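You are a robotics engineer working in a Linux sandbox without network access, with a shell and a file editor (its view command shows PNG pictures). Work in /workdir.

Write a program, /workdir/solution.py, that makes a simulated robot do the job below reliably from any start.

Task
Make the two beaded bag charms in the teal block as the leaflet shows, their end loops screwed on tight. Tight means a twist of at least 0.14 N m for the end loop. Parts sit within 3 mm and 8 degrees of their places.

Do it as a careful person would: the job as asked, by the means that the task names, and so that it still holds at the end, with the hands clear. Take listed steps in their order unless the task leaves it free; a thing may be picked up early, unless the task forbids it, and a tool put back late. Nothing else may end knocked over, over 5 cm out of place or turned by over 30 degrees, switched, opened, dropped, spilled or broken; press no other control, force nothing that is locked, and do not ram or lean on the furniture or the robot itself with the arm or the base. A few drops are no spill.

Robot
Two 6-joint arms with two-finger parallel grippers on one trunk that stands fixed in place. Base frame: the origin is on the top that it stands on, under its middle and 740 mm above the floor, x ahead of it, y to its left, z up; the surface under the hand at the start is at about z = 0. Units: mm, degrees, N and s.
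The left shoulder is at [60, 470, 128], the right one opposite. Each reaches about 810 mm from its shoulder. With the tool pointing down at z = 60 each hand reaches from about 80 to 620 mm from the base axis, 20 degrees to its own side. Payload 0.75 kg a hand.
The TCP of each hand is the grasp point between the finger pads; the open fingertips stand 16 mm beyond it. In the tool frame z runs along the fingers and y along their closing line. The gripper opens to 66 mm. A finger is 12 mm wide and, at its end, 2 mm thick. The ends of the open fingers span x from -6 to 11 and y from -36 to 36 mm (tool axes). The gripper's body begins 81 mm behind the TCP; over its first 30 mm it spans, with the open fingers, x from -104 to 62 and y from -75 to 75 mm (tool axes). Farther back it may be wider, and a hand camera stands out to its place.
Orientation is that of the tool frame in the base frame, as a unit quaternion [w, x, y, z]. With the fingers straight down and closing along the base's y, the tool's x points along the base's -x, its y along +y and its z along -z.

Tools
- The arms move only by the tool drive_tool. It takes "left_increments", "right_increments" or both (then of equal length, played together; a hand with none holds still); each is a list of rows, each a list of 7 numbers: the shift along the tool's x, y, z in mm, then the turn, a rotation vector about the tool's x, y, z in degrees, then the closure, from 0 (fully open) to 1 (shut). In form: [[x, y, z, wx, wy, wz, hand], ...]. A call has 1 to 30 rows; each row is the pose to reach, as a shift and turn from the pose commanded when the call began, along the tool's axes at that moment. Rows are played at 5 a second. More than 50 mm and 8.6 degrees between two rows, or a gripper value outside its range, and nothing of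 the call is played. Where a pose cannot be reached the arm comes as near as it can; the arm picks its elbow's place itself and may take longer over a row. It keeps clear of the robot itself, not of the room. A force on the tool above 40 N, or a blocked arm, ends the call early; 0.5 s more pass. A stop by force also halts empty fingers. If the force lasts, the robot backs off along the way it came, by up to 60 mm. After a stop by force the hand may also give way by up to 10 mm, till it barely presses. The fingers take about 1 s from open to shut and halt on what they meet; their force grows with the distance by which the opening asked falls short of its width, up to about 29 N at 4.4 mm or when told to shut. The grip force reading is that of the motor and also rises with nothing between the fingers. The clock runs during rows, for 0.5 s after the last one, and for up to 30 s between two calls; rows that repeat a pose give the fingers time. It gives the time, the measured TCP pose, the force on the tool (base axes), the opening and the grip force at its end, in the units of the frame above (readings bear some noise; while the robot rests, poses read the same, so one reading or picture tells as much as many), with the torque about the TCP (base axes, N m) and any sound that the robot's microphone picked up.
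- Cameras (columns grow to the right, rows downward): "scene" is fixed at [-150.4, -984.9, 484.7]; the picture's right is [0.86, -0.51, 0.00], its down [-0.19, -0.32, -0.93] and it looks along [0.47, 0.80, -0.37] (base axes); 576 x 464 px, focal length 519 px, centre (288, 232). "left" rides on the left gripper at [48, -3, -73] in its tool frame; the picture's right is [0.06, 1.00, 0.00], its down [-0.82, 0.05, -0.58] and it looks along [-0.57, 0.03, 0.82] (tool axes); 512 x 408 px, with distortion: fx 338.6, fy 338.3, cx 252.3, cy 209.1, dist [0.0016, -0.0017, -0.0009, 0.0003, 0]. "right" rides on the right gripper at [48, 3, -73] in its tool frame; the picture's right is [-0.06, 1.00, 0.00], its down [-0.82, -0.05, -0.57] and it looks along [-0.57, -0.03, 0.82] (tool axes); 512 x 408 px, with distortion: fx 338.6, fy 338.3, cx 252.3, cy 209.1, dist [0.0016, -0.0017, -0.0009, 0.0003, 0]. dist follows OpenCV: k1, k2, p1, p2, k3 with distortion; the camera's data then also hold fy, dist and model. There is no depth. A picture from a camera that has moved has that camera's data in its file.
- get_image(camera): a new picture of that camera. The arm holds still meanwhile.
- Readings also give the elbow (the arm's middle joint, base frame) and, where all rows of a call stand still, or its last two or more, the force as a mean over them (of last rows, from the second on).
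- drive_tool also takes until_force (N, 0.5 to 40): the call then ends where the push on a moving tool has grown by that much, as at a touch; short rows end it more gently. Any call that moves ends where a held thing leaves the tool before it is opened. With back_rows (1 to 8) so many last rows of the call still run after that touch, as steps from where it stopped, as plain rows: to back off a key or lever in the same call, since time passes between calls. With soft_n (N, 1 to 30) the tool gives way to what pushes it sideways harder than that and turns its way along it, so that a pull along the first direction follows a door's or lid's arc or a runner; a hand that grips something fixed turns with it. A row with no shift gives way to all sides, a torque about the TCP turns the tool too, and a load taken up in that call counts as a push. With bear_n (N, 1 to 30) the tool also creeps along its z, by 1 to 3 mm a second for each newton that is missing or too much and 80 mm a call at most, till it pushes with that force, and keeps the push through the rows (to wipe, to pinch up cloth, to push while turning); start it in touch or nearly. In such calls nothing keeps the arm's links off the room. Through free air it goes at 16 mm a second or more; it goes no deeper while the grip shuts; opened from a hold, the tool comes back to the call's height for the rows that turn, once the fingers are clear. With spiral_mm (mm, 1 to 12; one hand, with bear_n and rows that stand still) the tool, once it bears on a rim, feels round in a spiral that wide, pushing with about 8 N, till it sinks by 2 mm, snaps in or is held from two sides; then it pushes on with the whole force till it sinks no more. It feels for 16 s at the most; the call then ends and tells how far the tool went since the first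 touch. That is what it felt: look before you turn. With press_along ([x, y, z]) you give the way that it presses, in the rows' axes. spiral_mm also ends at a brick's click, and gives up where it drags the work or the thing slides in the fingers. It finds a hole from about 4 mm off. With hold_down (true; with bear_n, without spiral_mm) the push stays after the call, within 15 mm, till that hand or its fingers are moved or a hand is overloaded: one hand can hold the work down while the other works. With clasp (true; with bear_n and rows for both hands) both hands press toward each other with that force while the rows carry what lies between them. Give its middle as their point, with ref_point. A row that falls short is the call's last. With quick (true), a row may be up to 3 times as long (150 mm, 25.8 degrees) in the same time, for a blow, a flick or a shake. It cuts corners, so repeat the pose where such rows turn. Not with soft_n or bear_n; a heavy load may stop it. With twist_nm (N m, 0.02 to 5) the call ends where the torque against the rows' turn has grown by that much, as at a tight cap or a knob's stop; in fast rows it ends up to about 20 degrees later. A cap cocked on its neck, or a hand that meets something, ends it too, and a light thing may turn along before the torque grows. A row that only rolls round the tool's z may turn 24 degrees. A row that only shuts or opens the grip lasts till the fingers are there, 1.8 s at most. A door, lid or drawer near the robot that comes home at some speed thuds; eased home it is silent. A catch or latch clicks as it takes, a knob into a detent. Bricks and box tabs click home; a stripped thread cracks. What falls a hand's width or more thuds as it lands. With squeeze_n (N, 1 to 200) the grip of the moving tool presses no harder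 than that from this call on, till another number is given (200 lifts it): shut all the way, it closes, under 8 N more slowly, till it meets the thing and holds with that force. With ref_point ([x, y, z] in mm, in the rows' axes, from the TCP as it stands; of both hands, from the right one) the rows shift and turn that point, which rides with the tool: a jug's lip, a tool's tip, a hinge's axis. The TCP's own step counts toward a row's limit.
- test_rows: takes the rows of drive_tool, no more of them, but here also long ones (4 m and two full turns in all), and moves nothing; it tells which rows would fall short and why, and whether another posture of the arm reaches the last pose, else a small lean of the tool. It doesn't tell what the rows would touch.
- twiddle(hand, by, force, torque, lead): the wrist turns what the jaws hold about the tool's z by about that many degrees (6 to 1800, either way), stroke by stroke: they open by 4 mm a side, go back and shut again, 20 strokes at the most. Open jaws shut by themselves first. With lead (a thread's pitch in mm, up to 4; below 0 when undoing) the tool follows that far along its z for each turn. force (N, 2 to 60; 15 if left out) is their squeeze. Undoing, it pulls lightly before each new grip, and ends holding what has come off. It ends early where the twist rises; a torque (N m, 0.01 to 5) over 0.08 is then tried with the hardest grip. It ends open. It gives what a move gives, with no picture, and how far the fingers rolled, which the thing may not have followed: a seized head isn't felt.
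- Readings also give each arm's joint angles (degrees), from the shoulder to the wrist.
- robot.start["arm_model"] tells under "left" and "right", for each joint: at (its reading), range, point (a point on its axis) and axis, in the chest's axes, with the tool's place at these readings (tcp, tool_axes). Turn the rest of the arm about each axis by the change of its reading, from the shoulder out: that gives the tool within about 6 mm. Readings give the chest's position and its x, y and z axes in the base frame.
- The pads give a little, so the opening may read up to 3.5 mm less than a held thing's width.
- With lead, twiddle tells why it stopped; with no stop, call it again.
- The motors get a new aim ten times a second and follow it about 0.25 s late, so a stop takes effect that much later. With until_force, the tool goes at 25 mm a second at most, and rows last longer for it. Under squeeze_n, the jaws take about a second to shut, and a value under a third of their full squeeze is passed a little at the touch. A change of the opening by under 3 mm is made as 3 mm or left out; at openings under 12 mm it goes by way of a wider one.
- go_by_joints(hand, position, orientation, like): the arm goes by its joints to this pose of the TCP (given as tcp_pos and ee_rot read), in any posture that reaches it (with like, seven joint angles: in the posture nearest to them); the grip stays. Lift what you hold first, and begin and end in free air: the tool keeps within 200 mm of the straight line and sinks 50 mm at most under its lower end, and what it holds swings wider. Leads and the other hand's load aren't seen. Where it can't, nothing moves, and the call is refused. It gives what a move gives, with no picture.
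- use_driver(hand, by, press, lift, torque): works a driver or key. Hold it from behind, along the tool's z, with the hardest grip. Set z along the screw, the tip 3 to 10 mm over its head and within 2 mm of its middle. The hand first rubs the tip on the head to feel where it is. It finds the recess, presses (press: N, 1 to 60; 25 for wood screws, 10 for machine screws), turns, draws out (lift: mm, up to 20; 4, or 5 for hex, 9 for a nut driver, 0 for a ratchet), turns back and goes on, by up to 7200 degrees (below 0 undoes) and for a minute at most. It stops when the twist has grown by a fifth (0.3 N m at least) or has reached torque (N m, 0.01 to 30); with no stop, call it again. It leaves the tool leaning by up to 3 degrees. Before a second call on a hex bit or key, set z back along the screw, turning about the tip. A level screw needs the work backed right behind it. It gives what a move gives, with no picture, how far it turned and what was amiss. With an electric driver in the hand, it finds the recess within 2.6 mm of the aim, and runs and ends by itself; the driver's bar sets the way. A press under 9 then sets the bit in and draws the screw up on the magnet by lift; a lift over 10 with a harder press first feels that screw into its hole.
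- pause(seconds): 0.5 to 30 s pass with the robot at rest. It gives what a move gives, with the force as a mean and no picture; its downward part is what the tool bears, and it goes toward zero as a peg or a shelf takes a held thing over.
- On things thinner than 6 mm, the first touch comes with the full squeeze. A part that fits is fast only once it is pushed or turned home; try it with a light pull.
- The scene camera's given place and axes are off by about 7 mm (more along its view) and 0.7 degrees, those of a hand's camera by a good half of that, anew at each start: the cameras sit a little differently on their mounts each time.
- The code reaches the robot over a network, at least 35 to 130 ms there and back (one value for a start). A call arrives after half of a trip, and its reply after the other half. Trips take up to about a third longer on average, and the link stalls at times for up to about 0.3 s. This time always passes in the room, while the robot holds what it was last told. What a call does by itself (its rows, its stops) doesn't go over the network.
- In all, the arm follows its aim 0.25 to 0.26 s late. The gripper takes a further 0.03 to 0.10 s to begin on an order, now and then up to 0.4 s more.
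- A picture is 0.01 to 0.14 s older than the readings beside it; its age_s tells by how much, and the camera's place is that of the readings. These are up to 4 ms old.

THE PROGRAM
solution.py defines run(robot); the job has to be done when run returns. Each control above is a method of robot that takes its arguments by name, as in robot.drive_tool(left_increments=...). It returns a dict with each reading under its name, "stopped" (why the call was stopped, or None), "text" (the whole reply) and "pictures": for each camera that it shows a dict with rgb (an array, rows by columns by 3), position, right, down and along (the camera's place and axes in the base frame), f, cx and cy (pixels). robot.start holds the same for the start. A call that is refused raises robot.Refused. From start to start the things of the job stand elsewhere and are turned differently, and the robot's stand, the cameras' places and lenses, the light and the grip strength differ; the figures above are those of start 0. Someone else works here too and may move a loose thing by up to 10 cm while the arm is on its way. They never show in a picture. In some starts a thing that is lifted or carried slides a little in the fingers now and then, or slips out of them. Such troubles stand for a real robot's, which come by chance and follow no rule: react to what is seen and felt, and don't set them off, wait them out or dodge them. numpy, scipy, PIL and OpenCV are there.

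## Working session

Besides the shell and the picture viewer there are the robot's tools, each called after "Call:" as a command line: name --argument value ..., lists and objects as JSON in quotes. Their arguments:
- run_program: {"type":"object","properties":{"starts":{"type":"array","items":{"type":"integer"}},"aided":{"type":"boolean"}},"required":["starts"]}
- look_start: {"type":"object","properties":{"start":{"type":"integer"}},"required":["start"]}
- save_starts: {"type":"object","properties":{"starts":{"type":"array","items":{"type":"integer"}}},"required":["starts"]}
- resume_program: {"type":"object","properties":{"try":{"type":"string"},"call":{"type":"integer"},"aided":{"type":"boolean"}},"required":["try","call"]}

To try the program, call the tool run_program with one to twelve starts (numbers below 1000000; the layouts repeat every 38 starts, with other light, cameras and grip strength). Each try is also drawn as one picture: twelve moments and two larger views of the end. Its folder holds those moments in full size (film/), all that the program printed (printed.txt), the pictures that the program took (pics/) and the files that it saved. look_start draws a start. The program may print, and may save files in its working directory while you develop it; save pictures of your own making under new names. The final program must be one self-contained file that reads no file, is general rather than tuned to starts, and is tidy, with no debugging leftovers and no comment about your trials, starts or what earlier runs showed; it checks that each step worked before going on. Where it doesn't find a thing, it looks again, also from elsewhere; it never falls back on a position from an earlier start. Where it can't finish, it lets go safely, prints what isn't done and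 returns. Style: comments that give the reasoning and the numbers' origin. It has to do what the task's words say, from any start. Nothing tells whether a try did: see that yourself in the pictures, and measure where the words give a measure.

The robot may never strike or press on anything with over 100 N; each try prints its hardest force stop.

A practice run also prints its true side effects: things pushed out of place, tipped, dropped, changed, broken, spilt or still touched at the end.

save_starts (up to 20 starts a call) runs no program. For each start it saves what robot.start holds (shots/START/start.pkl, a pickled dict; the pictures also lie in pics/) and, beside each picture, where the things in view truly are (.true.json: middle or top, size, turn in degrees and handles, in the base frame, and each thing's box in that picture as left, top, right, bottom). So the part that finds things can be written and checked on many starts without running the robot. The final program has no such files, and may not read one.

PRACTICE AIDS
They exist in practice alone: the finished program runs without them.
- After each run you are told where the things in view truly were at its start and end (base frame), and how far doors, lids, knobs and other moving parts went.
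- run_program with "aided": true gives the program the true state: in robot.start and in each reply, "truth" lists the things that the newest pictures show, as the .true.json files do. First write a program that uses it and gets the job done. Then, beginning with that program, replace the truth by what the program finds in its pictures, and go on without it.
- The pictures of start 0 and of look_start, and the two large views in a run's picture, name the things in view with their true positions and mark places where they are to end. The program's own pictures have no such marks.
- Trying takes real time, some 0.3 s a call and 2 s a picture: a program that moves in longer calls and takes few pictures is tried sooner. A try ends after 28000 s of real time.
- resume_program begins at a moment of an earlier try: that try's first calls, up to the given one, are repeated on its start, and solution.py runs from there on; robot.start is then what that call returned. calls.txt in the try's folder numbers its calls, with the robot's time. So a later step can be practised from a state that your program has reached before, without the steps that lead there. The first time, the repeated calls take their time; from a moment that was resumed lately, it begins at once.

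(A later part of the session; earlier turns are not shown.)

```bash
cd /workdir && ls && wc -l src/*.py dev.py && cat build.sh
```

```text
__pycache__
a1.py
a10.py
a11.py
a12.py
a13.py
a2.py
a3.py
a4.py
a5.py
a6.py
a7.py
a8.py
a9.py
ana.py
b1.py
b10.py
b2.py
b3.py
b4.py
b5.py
b6.py
b7.py
b8.py
b9.py
build.sh
common.py
dev.py
e1.py
e10.py
e11.py
e2.py
e3.py
e4.py
e5.py
e6.py
e7.py
e8.py
e9.py
k.py
lib0.py
mont.py
off.py
pics
runs
shots
solution.py
src
start0
t1.py
t2.py
t3.py
t4.py
t5.py
t6.py
t7.py
tmp
x1.py
x2.py
y1.py
y2.py
y3.py
y4.py
  115 src/a_base.py
  205 src/b_view.py
  252 src/c_arm.py
  242 src/d_parts.py
   49 src/e_room.py
  157 src/f_find.py
  202 src/g_cell.py
  480 src/h_job.py
   54 dev.py
 1756 total
#!/bin/bash
# ./build.sh dev [RUN CALL [EXPERIMENT.py]] | ./build.sh final
if [ "$1" = final ]; then cat src/*.py | grep -v '# DEV$' > solution.py
else cat src/*.py dev.py $4 > solution.py; [ -n "$2" ] && sed -i "s/^RESUME=None/RESUME=('$2',$3)/" solution.py; fi
python3 -m py_compile solution.py
```

```bash
cd /workdir && cat src/h_job.py
```

```text
# ------------------------------------------------------------------ the job

# The leaflet's steps: both bars, then the beads layer by layer, then both end loops.
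PATTERN = {"left": ["bar", "red", "gold", "white", "black", "pink", "loop"],
           "right": ["bar", "green", "black", "blue", "gold", "yellow", "loop"]}
FOOT_Z = 24.0               # the middle of a seated bar's foot: the sockets are 10 mm deep
TIP_HEIGHT = FOOT_Z + BAR.TIP
LEANS = (-42, 52)           # beyond these the camera or the housing opposite it meets the table
TIPS = np.array([[TIP_FAR, 0, TIP_Z], [TIP_NEAR, 0, TIP_Z]])
BARREL_Z = 111.0            # the middle of a tight loop's barrel
STROKES = 14                # the thread takes about four turns
TIGHT = 0.2                 # the reading that stands for well over 0.14 N m: the wrist's friction adds about 0.03


def opening_for(part):
    return part.shape.width + 17


def back_off(part):
    """How far behind its grip the hand stops to look: its fingers are then above the part."""
    return 112 if part.shape is BAR and part.tilt() < 45 else 60


def above_floor(p, R, floor):
    """The TCP place, raised if need be so that the fingertips stay 1 mm above the floor."""
    return at_height(p, max(p[2], floor + 1 - np.min(TIPS @ R[2])))


def righted(R, part):
    """The tool axes nearest to R that hold this part, given in tool axes, upright."""
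    axis = R @ part.axes[:, 2]
    return swing(axis * np.sign(axis[2]), Z) @ R


class Grip:
    """One way to take a resting part: the pads are upright, and close across its axis."""

    def __init__(self, arm, part, yaw, lean):
        self.arm, self.part, self.yaw, self.lean = arm, part, yaw, lean
        self.R = facing(yaw, lean)
        point = part.shape.grip if lean == 0 and part.tilt() < 12 else np.array([PAD_X, 0, 13])
        self.p = above_floor(part.place - self.R @ point, self.R, 0.0)
        # How the part leans, counted like the tool's lean.
        axis = part.axes[:, 2] * (np.sign(part.axes[2, 2] + 1e-6) if isinstance(part.shape, Bead) else 1)
        self.tipped = np.degrees(np.arctan2(-axis @ heading(yaw), axis[2])) if part.tilt() > 12 else 0.0

    def is_like(self, other):
        return self.arm is other.arm and norm(self.p - other.p) < 15 and norm(turn_of(self.R @ other.R.T)) < 20

    def standing_lean(self):
        """The lean at which the hand sets the part down upright, or None."""
        for tipped in [self.tipped] + [self.tipped - 180 * np.sign(self.tipped)] * isinstance(self.part.shape, Bead):
            if LEANS[0] <= self.lean - tipped <= LEANS[1]:
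                return self.lean - tipped
        return None


class Job(Cell):
    def __init__(self, robot):
        super().__init__(robot)
        self.failed = []                            # grips that went wrong

    def socket(self, name, z):
        return block_points(self.block, [0, SOCKET_Y[name], z])

    # ---- planning

    def room(self, arm, p, R, part, obstacles):
        """The least clearance at a pose, on the way in along the fingers and on the way up from it."""
        least = 25.0
        for way in (0 * Z, -R[:, 2] * back_off(part), -R[:, 2] * back_off(part) / 2, -R[:, 2] * 15, Z * 35):
            q = inverse(arm.side, p + way, R)
            least = min(least, clearance(arm.side, q, opening_for(part), obstacles)) if slack(q) > 0 else -99
            if least < 0:
                break
        return least

    def grips(self, part, arms, leans, obstacles):
        """The grips that are within reach and clear of everything else, the best first."""
        if part.tilt() < 12:
            yaws = bearing(part.axes[:, 0]) + np.array(part.shape.grip_yaws)
        else:
            yaws = bearing(part.axes[:, 2]) + np.array([0, 180])
        # A bar's own rod fits between upright fingers, but may meet a leaning hand.
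        with_rod = np.vstack([obstacles, part.balls()[4:]])
        found = []
        for arm in arms:
            now = arm.joints()
            for yaw, lean in itertools.product(yaws, leans):
                grip = Grip(arm, part, yaw, lean)
                room = self.room(arm, grip.p, grip.R, part, with_rod if lean else obstacles)
                if room > 4:
                    q = inverse(arm.side, grip.p, grip.R)
                    # Room counts most, then an easy posture and a short way.
                    grip.cost = (100 / room + max(10 - slack(q), 0) / 3 + abs(lean) / 20 + abs(q[5]) / 100
                                 + np.abs(q - now).max() / 100 + (arm is not self.active)
                                 + 6 * sum(map(grip.is_like, self.failed)))
                    found.append(grip)
        return sorted(found, key=lambda grip: grip.cost)

    def arms_at(self, name):
        """The arms that can work with upright fingers all the way down a socket's rod."""
        return [arm for arm in self.arms
                if all(slack(inverse(arm.side, self.socket(name, z), facing(bearing(self.socket(name, 0) - SHOULDER[arm.side])))) > 0
                       for z in (35, 175))]

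    def plan_move(self, part, arms, goal):
        """A grip and a pose in which to set the part down, so that one of `arms` can then take it upright.

        Where no grip can stand it up, it is first laid down at a place and heading where one can.
        """
        obstacles = self.obstacles(part)
        leans = (0, 15, -15, 30, -30, 45) if part.tilt() < 12 else (0, 25, -20, 50, -40)
        grips = self.grips(part, self.arms, leans, obstacles)
        standing = [grip for grip in grips if grip.standing_lean() is not None]
        for grip, lean in [(g, g.standing_lean()) for g in standing[:4]] + [(g, g.lean) for g in grips[:3]]:
            pose = self.plan_rest(grip.arm, part.relative(grip.p, grip.R), lean, arms, goal, obstacles)
            if pose:
                return grip, pose
        raise Trouble(f"no way to move the {part.kind}")

    def resting_pose(self, held, spot, R):
        p = Part.resting(held.kind, spot, R @ held.axes).place - R @ held.place
        return above_floor(p, R, -1.0), R

    def plan_rest(self, arm, held, lean, arms, goal, obstacles):
        """A pose with this lean that sets a held part on a free spot near `goal`, ready for the next grip."""
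        spots = TABLE[np.linalg.norm((TABLE - at_height(self.block, 0))[:, :2], axis=1) < 330]
        spots = spots[spots[:, 0] > 60]
        free = gaps(obstacles, spots)
        order = np.argsort(np.linalg.norm(spots - goal, axis=1) - 4 * np.minimum(free, 70))
        for spot in spots[order][free[order] > 35][:150]:
            outward = bearing(spot - SHOULDER[arm.side])
            for yaw in (90, -90, 60, -60, 120, -120, 0, 30, -30):
                p, R = self.resting_pose(held, spot, facing(outward + yaw, lean))
                if self.room(arm, p, R, held.carried(p, R), obstacles) > 9 and slack(inverse(arm.side, p, R)) > 5:
                    part = held.carried(p, R).settled()
                    if part.tilt() < 12:
                        following = self.grips(part, arms, (0,), obstacles)
                    else:
                        following = [grip for grip in self.grips(part, self.arms, (50, -40), obstacles)
                                     if grip.standing_lean() is not None and grip.cost < 16]
                    if following:
                        return p, R
        return None

    # ---- taking and setting down

    def find_again(self, part, view):
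        """Correct a part's pose from a close view; tells whether it is there."""
        middle = part.place + part.axes[:, 2] * 9 * (part.shape is LOOP)
        for postures in (upright if part.tilt() < 12 else toppled, any_way):
            score, seen, _ = recognise([view], middle, [part.kind], postures, 14)
            tipping = 12 if seen.tilt() and isinstance(part.shape, Bead) else 0.05
            frame = turn(Z * bearing(seen.axes[:, 0]))
            match = seen.fit(view, (5, 3, 2), (3, 3, 0.1, tipping, 12 if seen.tilt() else 0.1, 8), frame)
            note("again", part.kind, seen.place, seen.place - part.place, round(seen.tilt()), round(score), round(match, 2), round(seen.off_colour(view), 2))  # DEV
            keep("hover", view, seen)  # DEV
            if score > 15 and match > 0.5:
                part.place, part.axes = seen.place, seen.axes
                return True
        return False

    def look_for(self, part, near):
        """Search for a part that is not where it should be."""
        if part in self.loose:
            self.loose.remove(part)
        self.search([part.kind], near, 130, True)

    def hover(self, grip):
        """Look at the part from behind the grip; gives the same grip on the part as seen, or None if it has to be planned anew."""
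        part, before = grip.part, Part(grip.part.kind, grip.part.place, grip.part.axes)
        grip.arm.closure = 1 - opening_for(part) / OPENING
        view = self.look_from(grip.arm, grip.p - grip.R[:, 2] * back_off(part), grip.R)
        if not self.find_again(part, view):
            self.look_for(part, part.place)
            return None
        if norm(part.place - before.place) > 14 or abs(part.tilt() - before.tilt()) > 15:
            return None
        if part.tilt() > 12:
            change = wrap(bearing(part.axes[:, 2]) - grip.yaw, 180)
        else:
            change = min(wrap(bearing(part.axes[:, 0]) + np.array(part.shape.grip_yaws) - grip.yaw), key=abs)
        grip = Grip(grip.arm, part, grip.yaw + change, grip.lean)
        return grip if abs(change) < 20 and self.room(grip.arm, grip.p, grip.R, part, self.obstacles(part)) > 2 else None

    def take(self, grip):
        arm, part, p, R = grip.arm, grip.part, grip.p, grip.R
        arm.line(p - R[:, 2] * (back_off(part) - 22), R, hold=0)
        arm.line(p - R[:, 2] * 10, R, hold=0)
        arm.line(p, R, step=5)
        note("down", part.kind, arm.pose()[0] - p)  # DEV
        if arm.pose()[0][2] > p[2] + 4:
            raise Trouble(f"the fingers met something at the {part.kind}")
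        arm.set_opening(0)
        width = arm.read("width")
        note("gripped", width, arm.read("gripper_force"))  # DEV
        if not part.shape.width - 3.5 < width < part.shape.width + 1.5:
            raise Trouble(f"the {part.kind} is not in the fingers as it should be")
        # The pads have centred the part and turned it to face them.
        arm.held = part.relative(*arm.pose())
        arm.held.place[1] = 0
        arm.held.axes = R.T @ part.axes
        self.loose.remove(part)
        arm.line(p + Z * 35, R, hold=0)

    def check_held(self, arm, view=None):
        """Make sure that the part is still in the fingers, and see how it sits there now."""
        held = arm.held
        if arm.read("width") < 3:
            raise Trouble(f"the {held.kind} slipped out")
        if view is not None:
            part, slid = held.carried(*view.tool), held.carried(*view.tool)
            match = part.fit(view, (5, 3, 2), (1.5, 0.3, 0.15, 0.2, 0.3, 1), view.tool[1])
            better = slid.fit(view, (12, 8, 5, 3, 2), (3, 0.3, 2, 0.5, 8, 2), view.tool[1])
            note("  slid?", slid.relative(*view.tool).place - held.place, turn_of(slid.relative(*view.tool).axes @ held.axes.T), round(better, 2))  # DEV
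            if better > match + 0.12:
                part = slid
            arm.held = part.relative(*view.tool)
            note("held", held.kind, held.place, arm.held.place - held.place, turn_of(arm.held.axes @ held.axes.T), round(match, 2))  # DEV
            keep("held", view, part)  # DEV

    def set_down(self, arm, p, R):
        spot = p + R @ arm.held.place
        self.travel(arm, p + Z * 35, R, hold=2)
        self.check_held(arm, arm.look())
        p, R = self.resting_pose(arm.held, spot, R)
        arm.line(p + Z * 8, R, hold=0)
        arm.line(p - Z, R, step=4)
        note("set down", arm.pose()[0] - p)  # DEV
        part = arm.held.carried(*arm.pose()).settled()
        arm.held = None
        self.loose.append(part)
        arm.set_opening(opening_for(part))
        arm.line(p - R[:, 2] * back_off(part) if part.shape is BAR else p + Z * 45, R, hold=0)

    def fetch(self, kind, name):
        """Get a part of this kind upright into the upright fingers of an arm that reaches the socket."""
        arms, goal = self.arms_at(name), self.socket(name, 0)
        if not arms:
            raise GiveUp("the block is out of reach")
        for _ in range(12):
            alike = [part for part in self.loose if part.kind == kind]
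            if not alike:
                self.search([kind], goal, 400, True)
                if not any(part.kind == kind for part in self.loose):
                    raise GiveUp(f"no {kind} was found")
                continue
            # Of two alike, each bar gets the one on its own side.
            part = max(alike, key=lambda part: part.place[1] * SOCKET_Y[name])
            direct = self.grips(part, arms, (0,), self.obstacles(part)) if part.tilt() < 12 else []
            grip, rest = (direct[0], None) if direct else self.plan_move(part, arms, goal)
            note("fetch", kind, name, grip.arm.side, part.place, round(grip.yaw), grip.lean, round(grip.cost, 1), rest and rest[0])  # DEV
            self.failed.append(grip)
            grip = self.hover(grip)
            if grip:
                self.take(grip)
                self.failed.pop()
                if not rest:
                    return grip.arm
                self.set_down(grip.arm, *rest)
        raise Trouble(f"the {kind} could not be taken")

    # ---- the three ways of putting a part in its place

    def working_axes(self, arm, name, yaws, heights, roll=None):
        """Of these headings, the clearest for upright work over a socket, with little rolling or a given roll."""
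        others = [part.balls() for part in self.loose + sum((s for n, s in self.stacks.items() if n != name), [])]
        obstacles = np.vstack([self.fixed[self.fixed[:, 2] > BLOCK_TOP]] + others)

        def cost(yaw):
            poses = [inverse(arm.side, self.socket(name, z), facing(yaw)) for z in heights]
            room = min(clearance(arm.side, q, 36, obstacles) for q in poses)
            turning = abs(poses[0][5] - (arm.joints()[5] if roll is None else roll))
            # Looking toward the other socket, the camera has the plain top of the block behind the rod.
            astray = max(abs(wrap(yaw - bearing(self.socket(name, 0) - at_height(self.block, 0)) - 180)) - 50, 0)
            return 100 * (abs(poses[0][5]) > 150) + max(20 - room, 0) + (turning + astray) / 60

        return facing(min(yaws, key=cost))

    def seat(self, arm, name):
        """Put the held bar into its socket.

        It has only half a millimetre of play, so it goes in tipped, one corner first,
        is pushed into the socket's corner, and is straightened on its way down.
        """
        R = self.working_axes(arm, name, self.block[2] + np.arange(0, 360, 90), (40, 100))
        view = self.look_from(arm, self.socket(name, BLOCK_TOP + 60) - R @ arm.held.place, R)
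        self.check_held(arm, view)
        place, axes = view.place, view.axes
        if fit_block(view, self.block, [n for n in SOCKET_Y if not self.stacks[n]], (12, 8, 4, 2, 2), (3, 0.3)) is None:
            note("no block fit", fit_block.share)  # DEV
        mouth = place + axes @ view.axes.T @ (self.socket(name, BLOCK_TOP) - view.place)
        square = turn(Z * (self.block[2] + turn_of(axes @ view.axes.T)[2]))
        note("mouth", mouth - self.socket(name, BLOCK_TOP), turn_of(axes @ view.axes.T))  # DEV
        view.place, view.axes = place, axes
        held = arm.held
        R = righted(R, held)
        R = turn(Z * wrap(bearing(square[:, 0]) - bearing(R @ held.axes[:, 0]), 90)) @ R
        diagonal = square @ [1, 1, 0]
        tipped = turn(unit(np.cross(Z, diagonal)) * 10) @ R
        corner = held.place + R.T @ (10 * diagonal - 10 * Z)

        def tipped_at(inset, height):
            return mouth + diagonal * (SOCKET_HALF - inset) + Z * height - tipped @ corner

        arm.line(tipped_at(2.3, 12), tipped, hold=0)
        arm.line(tipped_at(2.3, -4), tipped, step=4)
        note("corner", arm.pose()[0] - tipped_at(2.3, 0))  # DEV
        arm.line(tipped_at(-1.8, -4.5), tipped, step=1.2)
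        note("swept", arm.pose()[0] - tipped_at(0, 0))  # DEV
        seated = above_floor(mouth + Z * (FOOT_Z - BLOCK_TOP) - R @ held.place, R, mouth[2] + 0.5)
        arm.line(seated + Z * 4, R, step=1.5, hold=0)
        arm.line(seated, R, step=2)
        note("seated", arm.pose()[0] - seated)  # DEV
        if arm.pose()[0][2] > seated[2] + 4:
            raise Trouble("the bar did not enter its socket")
        self.let_go(arm, name, Part("bar", self.socket(name, FOOT_Z), square))

    def let_go(self, arm, name, part):
        """Open the fingers, rise off the rod, and see that the part sits in its place."""
        arm.held = None
        self.stacks[name].append(part)
        p, R = arm.pose()
        arm.set_opening(part.shape.width + 12)
        arm.line(at_height(p, 160 + 20 * (part.shape is LOOP)), R, hold=2)
        view = arm.look()
        score, seen, _ = recognise([view], part.place, [part.kind], upright, 6, part.place[2] - part.shape.height / 2)
        note("placed", part.kind, seen.place - part.place, round(score), round(seen.off_colour(view), 2))  # DEV
        keep("placed", view, seen)  # DEV

    def find_tip(self, view, name, reach):
        """Where a view shows the tip of a socket's rod, and how well it matches."""
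        rod, tip = Part("rod", self.socket(name, FOOT_Z), np.eye(3)), self.socket(name, TIP_HEIGHT)
        score, pixel = Patch(view, tip, 5).match(rod, reach, toll=2)
        rod.place = view.on_level(view.project(tip) + pixel - view.project(rod.place), TIP_HEIGHT) - Z * BAR.TIP
        match = rod.fit(view, (1.5, 1.5), (0.4, 0.4, 0.05, 0.05, 0.05, 0.05))
        note("rod", view.tool[1].T @ (rod.place + Z * BAR.TIP - tip), round(score, 1), round(match, 2))  # DEV
        keep("rod", view, rod)  # DEV
        return rod.place + Z * BAR.TIP, score

    def over_tip(self, arm, name, R, miss):
        """Bring the mouth of the held part's hole just above the rod's tip; gives the pose at which they meet."""
        lower = Z * arm.held.shape.height / 2
        view = self.look_from(arm, self.socket(name, TIP_HEIGHT + 38) + lower - R @ arm.held.place, R)
        self.check_held(arm, view)
        tip, _ = self.find_tip(view, name, 3.5)
        if arm.held.carried(*view.tool).tilt() > 4:
            R = righted(R, arm.held)
        meeting = tip + lower - R @ (arm.held.place + miss)
        arm.line(meeting + Z * 12, R, step=12, hold=0)
        arm.line(meeting + Z * 4, R, step=4)
        first = arm.pose()[0] - meeting  # DEV
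        arm.settle(meeting)
        note("over", first, arm.pose()[0] - meeting)  # DEV
        p, R = arm.pose()
        return at_height(p, meeting[2]), R

    def thread(self, arm, name):
        """Lead the held bead down its rod, onto what is already there."""
        kind, shape, top = arm.held.kind, arm.held.shape, self.stacks[name][-1]
        level = top.place[2] + top.shape.height / 2
        axes = self.working_axes(arm, name, range(0, 360, 15), (level + 16, 170))
        for miss in MISSES:
            p, R = self.over_tip(arm, name, axes, np.array([*miss, 0]))
            arm.line(p - Z * 5.5, R, step=3)
            note("entry", miss, arm.pose()[0] - p)  # DEV
            if arm.pose()[0][2] < p[2] - 3:
                break
            arm.line(p + Z * 10, R, hold=0)
        else:
            raise Trouble(f"the {kind} bead did not go onto its rod")
        bottom = p - Z * (TIP_HEIGHT - level - 0.8)
        arm.line(bottom, R, step=12)
        note("bottom", arm.pose()[0] - bottom)  # DEV
        self.let_go(arm, name, Part(kind, self.socket(name, level + shape.height / 2), np.eye(3)))

    def roll_range(self, arm, name):
        """The widest range of the last joint in which the hand turns freely over a rod."""
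        q = inverse(arm.side, self.socket(name, 122), facing(0))
        angles = np.arange(-135, 136, 15)
        runs = ndimage.label([clearance(arm.side, np.r_[q[:5], angle], 36, self.fixed) > 12 for angle in angles])[0]
        return angles[runs == np.bincount(runs, runs > 0).argmax()][[0, -1]]

    def screw(self, arm, name):
        """Start the held loop on its thread, and turn it until it is tight."""
        first, last = self.roll_range(arm, name)
        axes = self.working_axes(arm, name, range(0, 360, 15), (120, 170), roll=first)
        for miss in MISSES:
            p, R = self.over_tip(arm, name, axes, np.array([*miss, 0]))
            # The rod goes 5.5 mm into the barrel before the threads meet.
            arm.line(p - Z * 7, R, step=3)
            note("touch", miss, arm.pose()[0] - p, arm.read("contact_force"))  # DEV
            if arm.pose()[0][2] < p[2] - 3:
                break
            arm.line(p + Z * 12, R, hold=0)
        else:
            raise Trouble("the end loop did not go onto its rod")
        barrel = at_height(p + R @ arm.held.place, BARREL_Z + 1.5)
        arm.roll(max(last - arm.joints()[5], 0))
        note("started", first, last, arm.pose()[0] - p, arm.read("contact_force"), arm.twist())  # DEV
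        arm.held = None
        twists = [0.0]
        for _ in range(STROKES):
            self.stroke(arm, barrel, first, last, twists)
            if sorted(twists)[-2] > TIGHT:
                break
        else:
            raise Trouble("the end loop does not get tight")
        self.let_go(arm, name, Part("loop", self.socket(name, BARREL_Z), np.eye(3)))

    def stroke(self, arm, barrel, first, last, twists):
        """Take the barrel afresh and turn it as far as the wrist goes or until it is tight, noting the twists."""
        arm.set_opening(34)
        arm.roll(first - arm.aimed()[5], hold=0)
        R = facing(bearing(-arm.pose()[1][:, 0]))
        p = barrel - R @ LOOP.grip
        arm.line(p, R)
        arm.settle(p, within=0.8)
        note("stroke", arm.pose()[0] - p)  # DEV
        arm.set_opening(0)
        if arm.read("width") < LOOP.width - 4:
            raise Trouble("the end loop is not on its rod")
        arm.rest_at(p - Z * 2, R)           # a light push keeps the bar down in its socket
        seen = []  # DEV
        most = 0.0
        while arm.aimed()[5] < last and sorted([0] + twists)[-2] < TIGHT + 0.02:
            # From where the loop meets the beads, the twist rises by 0.004 N m a degree.
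            arm.roll(min(30 if max(twists[-4:]) < 0.09 else 7, last + 1 - arm.aimed()[5]))
            twists.append(arm.twist())
            seen.append("%.2f/%.1f" % (twists[-1], arm.read("width")))  # DEV
            most = max(most, twists[-1])
            if most > 0.15 and twists[-1] < most - 0.08:        # the pads have slipped round the barrel
                break
        note("twists", *seen, arm.pose()[0] - barrel + arm.pose()[1] @ LOOP.grip)  # DEV
        arm.roll(-3, hold=0)

    # ---- the whole

    def recover(self):
        """After a trouble: get clear, and have the part on the table at a known place."""
        arm = self.active
        p, R = arm.pose()
        if arm.held is None:
            arm.set_opening(max(arm.read("width") + 12, 36))
        on_rod = any(norm((p - self.socket(name, 0))[:2]) < 25 for name in SOCKET_Y)
        arm.line(at_height(p, max(p[2] + 40, 160 * on_rod)), R)
        if arm.held is not None and arm.read("width") < 3:
            lost, arm.held = arm.held, None
            self.look_for(lost, p)
        elif arm.held is not None:
            lean = np.degrees(np.arcsin(R[2, 0]))
            rest = self.plan_rest(arm, arm.held, -lean, self.arms, p, self.obstacles())
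            if rest is None:
                raise GiveUp(f"there is no free spot for the {arm.held.kind}")
            self.set_down(arm, *rest)

    def put(self, kind, name):
        for _ in range(6):
            try:
                arm = self.fetch(kind, name)
                {"bar": self.seat, "loop": self.screw}.get(kind, self.thread)(arm, name)
                return
            except Trouble as trouble:
                note("TROUBLE", trouble)  # DEV
                self.recover()
        raise GiveUp(f"the {kind} could not be put in its place")

    def make_charms(self):
        self.survey()
        self.take_stock(PATTERN["left"] + PATTERN["right"])
        for layer in zip(*PATTERN.values()):
            for kind, name in zip(layer, PATTERN):
                self.put(kind, name)
        self.park(self.active)


MISSES = ((0, 0), (1.3, 0), (-1.3, 0), (0, 1.3), (0, -1.3), (2.6, 0), (-2.6, 0))
```

```bash
cd /workdir && cat src/a_base.py src/b_view.py
```

```text
import itertools

import cv2
import numpy as np
from scipy import ndimage
from scipy.optimize import least_squares

# ---------------------------------------------------------------- geometry

X, Y, Z = np.eye(3)


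def turn(vector):
    """Rotation matrix of a rotation vector in degrees."""
    return cv2.Rodrigues(np.radians(np.asarray(vector, float)))[0]


def turn_of(R):
    """Rotation vector in degrees of a rotation matrix (exact for tiny turns too)."""
    skew = np.array([R[2, 1] - R[1, 2], R[0, 2] - R[2, 0], R[1, 0] - R[0, 1]]) / 2
    sin, cos = np.linalg.norm(skew), (np.trace(R) - 1) / 2
    if cos < -0.9:
        return np.degrees(cv2.Rodrigues(R)[0].ravel())
    return np.degrees(skew * (np.arctan2(sin, cos) / sin if sin > 1e-9 else 1))


def unit(v):
    return v / np.maximum(np.linalg.norm(v, axis=-1, keepdims=True), 1e-9)


def norm(v):
    return float(np.linalg.norm(v))


def swing(a, b):
    """The least rotation that takes the unit vector a to b."""
    return turn(unit(np.cross(a, b)) * np.degrees(np.arccos(np.clip(a @ b, -1, 1))))


def wrap(angle, period=360):
    return (angle + period / 2) % period - period / 2


def bearing(v):
    return float(np.degrees(np.arctan2(v[1], v[0])))


def heading(angle):
    return turn(Z * angle)[:, 0]


def at_height(p, z):
    return np.array([p[0], p[1], z], float)


def facing(yaw, lean=0.0):
    """Tool axes with the fingers down and the hand camera looking toward `yaw`.

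    A positive lean swings the fingertips toward `yaw`, which lowers the camera.
    """
    return turn(Z * yaw) @ turn(-Y * lean) @ np.diag([-1.0, 1.0, -1.0])


# -------------------------------------------------------------- kinematics

# Link lengths and joint ranges are those of robot.start["arm_model"], turned
# back to zero angles. The left arm reads its three roll joints mirrored.
SHOULDER = {"left": np.array([60.0, 470, 128]), "right": np.array([60.0, -470, 128])}
MIRROR = {"left": np.array([-1, 1, 1, -1, 1, -1]), "right": np.ones(6)}
AXES = np.array([Z, Y, Y, Z, Y, Z])
LINKS = np.array([[0, 0, 0], [0, 0, 0], [59.55, 0, 300], [0, 0, 0], [0, 0, 300], [0, 0, 0]])
HAND_LENGTH = 199.8
# Kept inside the true ranges, and clear of the stretched elbow and the straight
# wrist, where small steps of the tool need large steps of the joints. The robot
# folds its elbow to 157 degrees at most, to keep the wrist off the upper arm.
LOWEST = np.array([-170, -95, 24, -150, 14, -168])
HIGHEST = np.array([170, 66, 152, 150, 122, 168])


def forward(side, q):
    """TCP place, tool axes, and the joints' places and axes for the angles q."""
    p, R, places, axes = SHOULDER[side], np.eye(3), [], []
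    for link, axis, angle in zip(LINKS, AXES, q):
        p = p + R @ link
        places.append(p)
        axes.append(R @ axis)
        R = R @ turn(axis * angle)
    return p + R[:, 2] * HAND_LENGTH, R, np.array(places), np.array(axes)


def jacobian(side, q):
    """Shift (mm) and turn (degrees) of the TCP for a degree of each joint."""
    p, _, places, axes = forward(side, q)
    return np.vstack([np.radians(np.cross(axes, p - places)).T, axes.T])


def inverse(side, p, R):
    """Joint angles with the elbow up; a pose too far away gives the stretched arm."""
    wrist = p - R[:, 2] * HAND_LENGTH - SHOULDER[side]
    upper, fore, far = norm(LINKS[2]), norm(LINKS[4]), norm(wrist)
    slope = np.arctan2(norm(wrist[:2]), wrist[2])

    def corner(a, b):
        return np.arccos(np.clip((a * a + far * far - b * b) / (2 * a * far), -1, 1))

    shoulder = np.degrees(slope - corner(upper, fore) - np.arctan2(LINKS[2][0], LINKS[2][2]))
    forearm = np.degrees(slope + corner(fore, upper))
    W = (turn(Z * bearing(wrist)) @ turn(Y * forearm)).T @ R
    return np.array([bearing(wrist), shoulder, forearm - shoulder, bearing(W[:2, 2]),
                     np.degrees(np.arccos(np.clip(W[2, 2], -1, 1))), bearing([-W[2, 0], W[2, 1]])])


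def slack(q):
    """Degrees that the joints have left to their nearest limit; below 0 out of reach."""
    return float(min(np.min(q - LOWEST), np.min(HIGHEST - q)))


# ---------------------------------------------------------------- pictures

def sample(image, points):
    points = np.asarray(points, np.float32)
    flat = points.reshape(-1, points.shape[-2], 2)
    values = cv2.remap(image, flat[..., 0], flat[..., 1], cv2.INTER_LINEAR, borderMode=cv2.BORDER_REPLICATE)
    return values.reshape(points.shape[:-1] + image.shape[2:])


class View:
    """An undistorted picture, with the place and axes of the camera that took it."""

    def __init__(self, picture, q=None):
        self.focal = np.array([picture["f"], picture.get("fy", picture["f"])])
        self.centre = np.array([picture["cx"], picture["cy"]])
        K = np.diag([*self.focal, 1.0])
        K[:2, 2] = self.centre
        self.size = np.array(picture["rgb"].shape[1::-1])
        maps = cv2.initUndistortRectifyMap(K, np.array(picture.get("dist", np.zeros(5))), None, K,
                                           tuple(self.size), cv2.CV_32FC2)[0]
        self.rgb = cv2.GaussianBlur(sample(picture["rgb"].astype(np.float32), maps), (0, 0), 0.6)
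        self.place = np.array(picture["position"], float)
        u, _, vt = np.linalg.svd(np.column_stack([picture[k] for k in ("right", "down", "along")]))
        self.axes = u @ vt
        self.q, self.sighting = q, None

    def project(self, points, pose=None):
        place, axes = pose or (self.place, self.axes)
        local = (np.asarray(points, float) - place) @ axes
        return self.centre + self.focal * local[..., :2] / np.maximum(local[..., 2:], 1.0)

    def ray(self, pixels):
        flat = (np.asarray(pixels, float) - self.centre) / self.focal
        return np.concatenate([flat, np.ones_like(flat[..., :1])], -1) @ self.axes.T

    def on_level(self, pixels, z):
        """Where the pixels' rays meet the level plane at height z."""
        ray = self.ray(pixels)
        return self.place + ray * (z - self.place[2]) / np.minimum(ray[..., 2:], -0.02)

    def scale(self, point):
        """Pixels per millimetre at a point."""
        return self.focal[0] / max((point - self.place) @ self.axes[:, 2], 1.0)

    def mask_fingers(self):
        free = np.pad(np.ones(self.size[::-1] - 2, np.uint8), 1)
        for side in (1, -1):
            corners = self.project((FINGER + Y * self.width / 2) * [1, side, 1], self.arm.mount)
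            cv2.fillConvexPoly(free, cv2.convexHull(corners.astype(np.int32)), 0)
        self.room = cv2.distanceTransform(free, cv2.DIST_L2, 3)

    def shows(self, pixels, margin=3):
        """Which pixels lie this far inside the picture and off the fingers."""
        columns, rows = np.moveaxis(np.clip(np.round(pixels), 0, self.size - 1).astype(int), -1, 0)
        return self.room[rows, columns] >= margin

    def moved(self, x):
        """The camera's pose after a shift x[:3] and a turn x[3:] in its own axes."""
        return self.place + self.axes @ x[:3], self.axes @ turn(x[3:6])

    def profiles(self, pixels, normals, offsets):
        """Colours along each normal, averaged a little along the edge."""
        along = normals[:, ::-1] * [1, -1]
        return np.mean([sample(self.rgb, (pixels + k * along)[:, None] + offsets[:, None] * normals[:, None])
                        for k in (-1.2, 0, 1.2)], axis=0)


def peak(score, offsets):
    """Place (between the samples) and height of each row's greatest score."""
    rows, i = np.arange(len(score)), np.clip(score.argmax(1), 1, score.shape[1] - 2)
    before, top, after = score[rows, i - 1], score[rows, i], score[rows, i + 1]
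    shift = np.clip(0.5 * (before - after) / np.minimum(before - 2 * top + after, -1e-6), -1, 1)
    inner = (top >= before) & (top >= after)
    return offsets[i] + shift * (offsets[1] - offsets[0]), np.where(inner, top, 0)


def robust_fit(residuals, x, prior, noise, rounds=4):
    """Gauss-Newton fit that discounts outliers; prior(x) is in units of its own spread.

    Gives the parameters and the information that the residuals alone hold on them.
    """
    steps = np.eye(len(x)) * 1e-3
    for _ in range(rounds):
        r, s = residuals(x) / noise, prior(x)
        J = np.column_stack([residuals(x + d) / noise - r for d in steps]) * 1e3
        S = np.column_stack([prior(x + d) - s for d in steps]) * 1e3
        weighted = J.T / (1 + (r / 2) ** 2)
        x = x - np.linalg.solve(weighted @ J + S.T @ S, weighted @ r + S.T @ s)
    return x, weighted @ J


# --------------------------------------------------------------- the block

# Measured from many hand-camera views, with the beads' known places as the scale.
BLOCK_HALF = np.array([35.0, 75.0])
BLOCK_TOP = 24.0
SOCKET_HALF = 10.5
SOCKET_Y = {"left": 42.0, "right": -42.0}


def rectangle(centre, half, spacing):
    """Points round a level rectangle at the block's top, and their outward normals."""
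    points, normals = [], []
    for axis, sign in itertools.product((0, 1), (1, -1)):
        length = half[1 - axis] - 2
        for t in np.linspace(-length, length, int(2 * length / spacing) + 1):
            normal = np.eye(3)[axis] * sign
            points.append(at_height(centre, BLOCK_TOP) + normal * half[axis] + np.eye(3)[1 - axis] * t)
            normals.append(normal)
    return np.array(points), np.array(normals)


def tealness(rgb):
    return np.clip(((rgb[..., 1] + rgb[..., 2]) / 2 - rgb[..., 0]) / (rgb[..., 1] + 8) / 0.15, 0, 1)


def rough_block(view):
    """Middle and yaw of the teal patch that has the block's size, or None."""
    r, g, b = np.moveaxis(view.rgb, -1, 0)
    teal = (tealness(view.rgb) > 0.6) & (np.abs(g - b) < 0.3 * g) & (g > 35)
    labels, count = ndimage.label(ndimage.binary_opening(teal, iterations=2))
    for i in np.argsort(-np.bincount(labels.ravel())[1:])[:3] + 1:
        patch = labels == i
        patch &= g > 0.6 * np.median(g[patch])          # the top without the darker sides
        pixels = np.argwhere(patch)[:, ::-1]
        middle, size, angle = cv2.minAreaRect(view.on_level(pixels, BLOCK_TOP)[:, :2].astype(np.float32))
        if view.shows(pixels, 6).all() and np.all(np.abs(np.sort(size) / (2 * BLOCK_HALF) - 1) < 0.22):
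            return np.array([*middle, wrap(angle + (90 if size[0] > size[1] else 0), 180)])
    return None


def block_points(block, local):
    return np.asarray(local, float) @ turn(Z * block[2]).T + at_height(block, 0)


def fit_block(view, block, empty, reaches, slack):
    """Move the view's camera until the block's top edges match the picture.

    `empty` names the sockets without a bar, `reaches` are the search widths in
    pixels, and `slack` tells how far the camera may be off (mm, degrees). Gives
    the information on the camera's pose, or None if too few edges agree.
    """
    outlines = [rectangle((0, 0), BLOCK_HALF, 3.0)]
    for name in empty:
        points, normals = rectangle((0, SOCKET_Y[name]), (SOCKET_HALF, SOCKET_HALF), 2.0)
        outlines.append((points, -normals))
    points = block_points(block, np.vstack([o[0] for o in outlines]))
    outward = np.vstack([o[1] for o in outlines]) @ turn(Z * block[2]).T

    def prior(x):
        return x / np.repeat(slack, 3)

    x = np.zeros(6)
    for reach in reaches:
        pose = view.moved(x)
        pixels = view.project(points, pose)
        normals = unit(view.project(points + np.cross(outward, Z), pose) - pixels)[:, ::-1] * [1, -1]
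        normals *= np.sign(np.sum((view.project(points + outward, pose) - pixels) * normals, 1))[:, None]
        offsets = np.arange(-reach - 2.5, reach + 2.6, 0.5)
        colours = view.profiles(pixels, normals, offsets)
        # Leaving the teal top, green and blue drop: onto the wood, a side, or into a socket.
        drop = (colours[:, 3:-7] - colours[:, 7:-3]) @ [-0.3, 0.4, 1.0]
        shift, strength = peak(drop * tealness(colours[:, :-10]), offsets[5:-5])
        good = (strength > 6) & view.shows(pixels)
        if good.sum() < 25:
            return None
        edges = (pixels + shift[:, None] * normals)[good]

        def residuals(x):
            return np.sum((view.project(points[good], view.moved(x)) - edges) * normals[good], 1)

        x, information = robust_fit(residuals, x, prior, max(0.3, reach / 8))
    agree = np.sum(np.abs(residuals(x)) < 0.8)
    fit_block.share = agree / view.shows(pixels).sum(), agree / good.sum()
    if agree < 40 or agree < 0.75 * view.shows(pixels).sum():
        return None
    view.place, view.axes = view.moved(x)
    return information


# ----------------------------------------------------------- the fingertips

# The end of a finger's pad runs from x = -1.6 to 8.9 mm at z = 16 mm (tool axes):
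# both fingers' corners triangulated, and averaged over many camera mountings.
TIP_Z, TIP_NEAR, TIP_FAR = 16.0, 8.9, -1.6
PAD_X = (TIP_NEAR + TIP_FAR) / 2
# Corners of a finger and its carriage, with y counted from the pad.
FINGER = np.array([[TIP_FAR, 0, TIP_Z], [TIP_NEAR, 0, TIP_Z], [TIP_NEAR, 2, TIP_Z], [24, 24, -45],
                   [-12, 1, -60], [20, 60, -48], [-12, 60, -60]])


def see_fingertips(views):
    """Innermost column and top row of each open finger, from views with changing backgrounds."""
    grey = np.percentile([v.rgb.max(2) for v in views], 75, axis=0).astype(np.float32)
    fine, found = 4, []
    for columns, inward in ((slice(80, 200), 1), (slice(320, 440), -1)):
        window = cv2.resize(grey[90:215, columns], None, fx=fine, fy=fine)
        dark = window < np.mean(np.percentile(window, [4, 60]))
        labels = ndimage.label(ndimage.binary_opening(dark))[0]
        rows, cols = np.nonzero(labels == np.bincount(labels[labels > 0]).argmax())
        inner = cols.max() + 1 if inward > 0 else cols.min()
        found += [columns.start + inner / fine - 0.5, 90 + rows.min() / fine - 0.5]
    return np.array(found)
```

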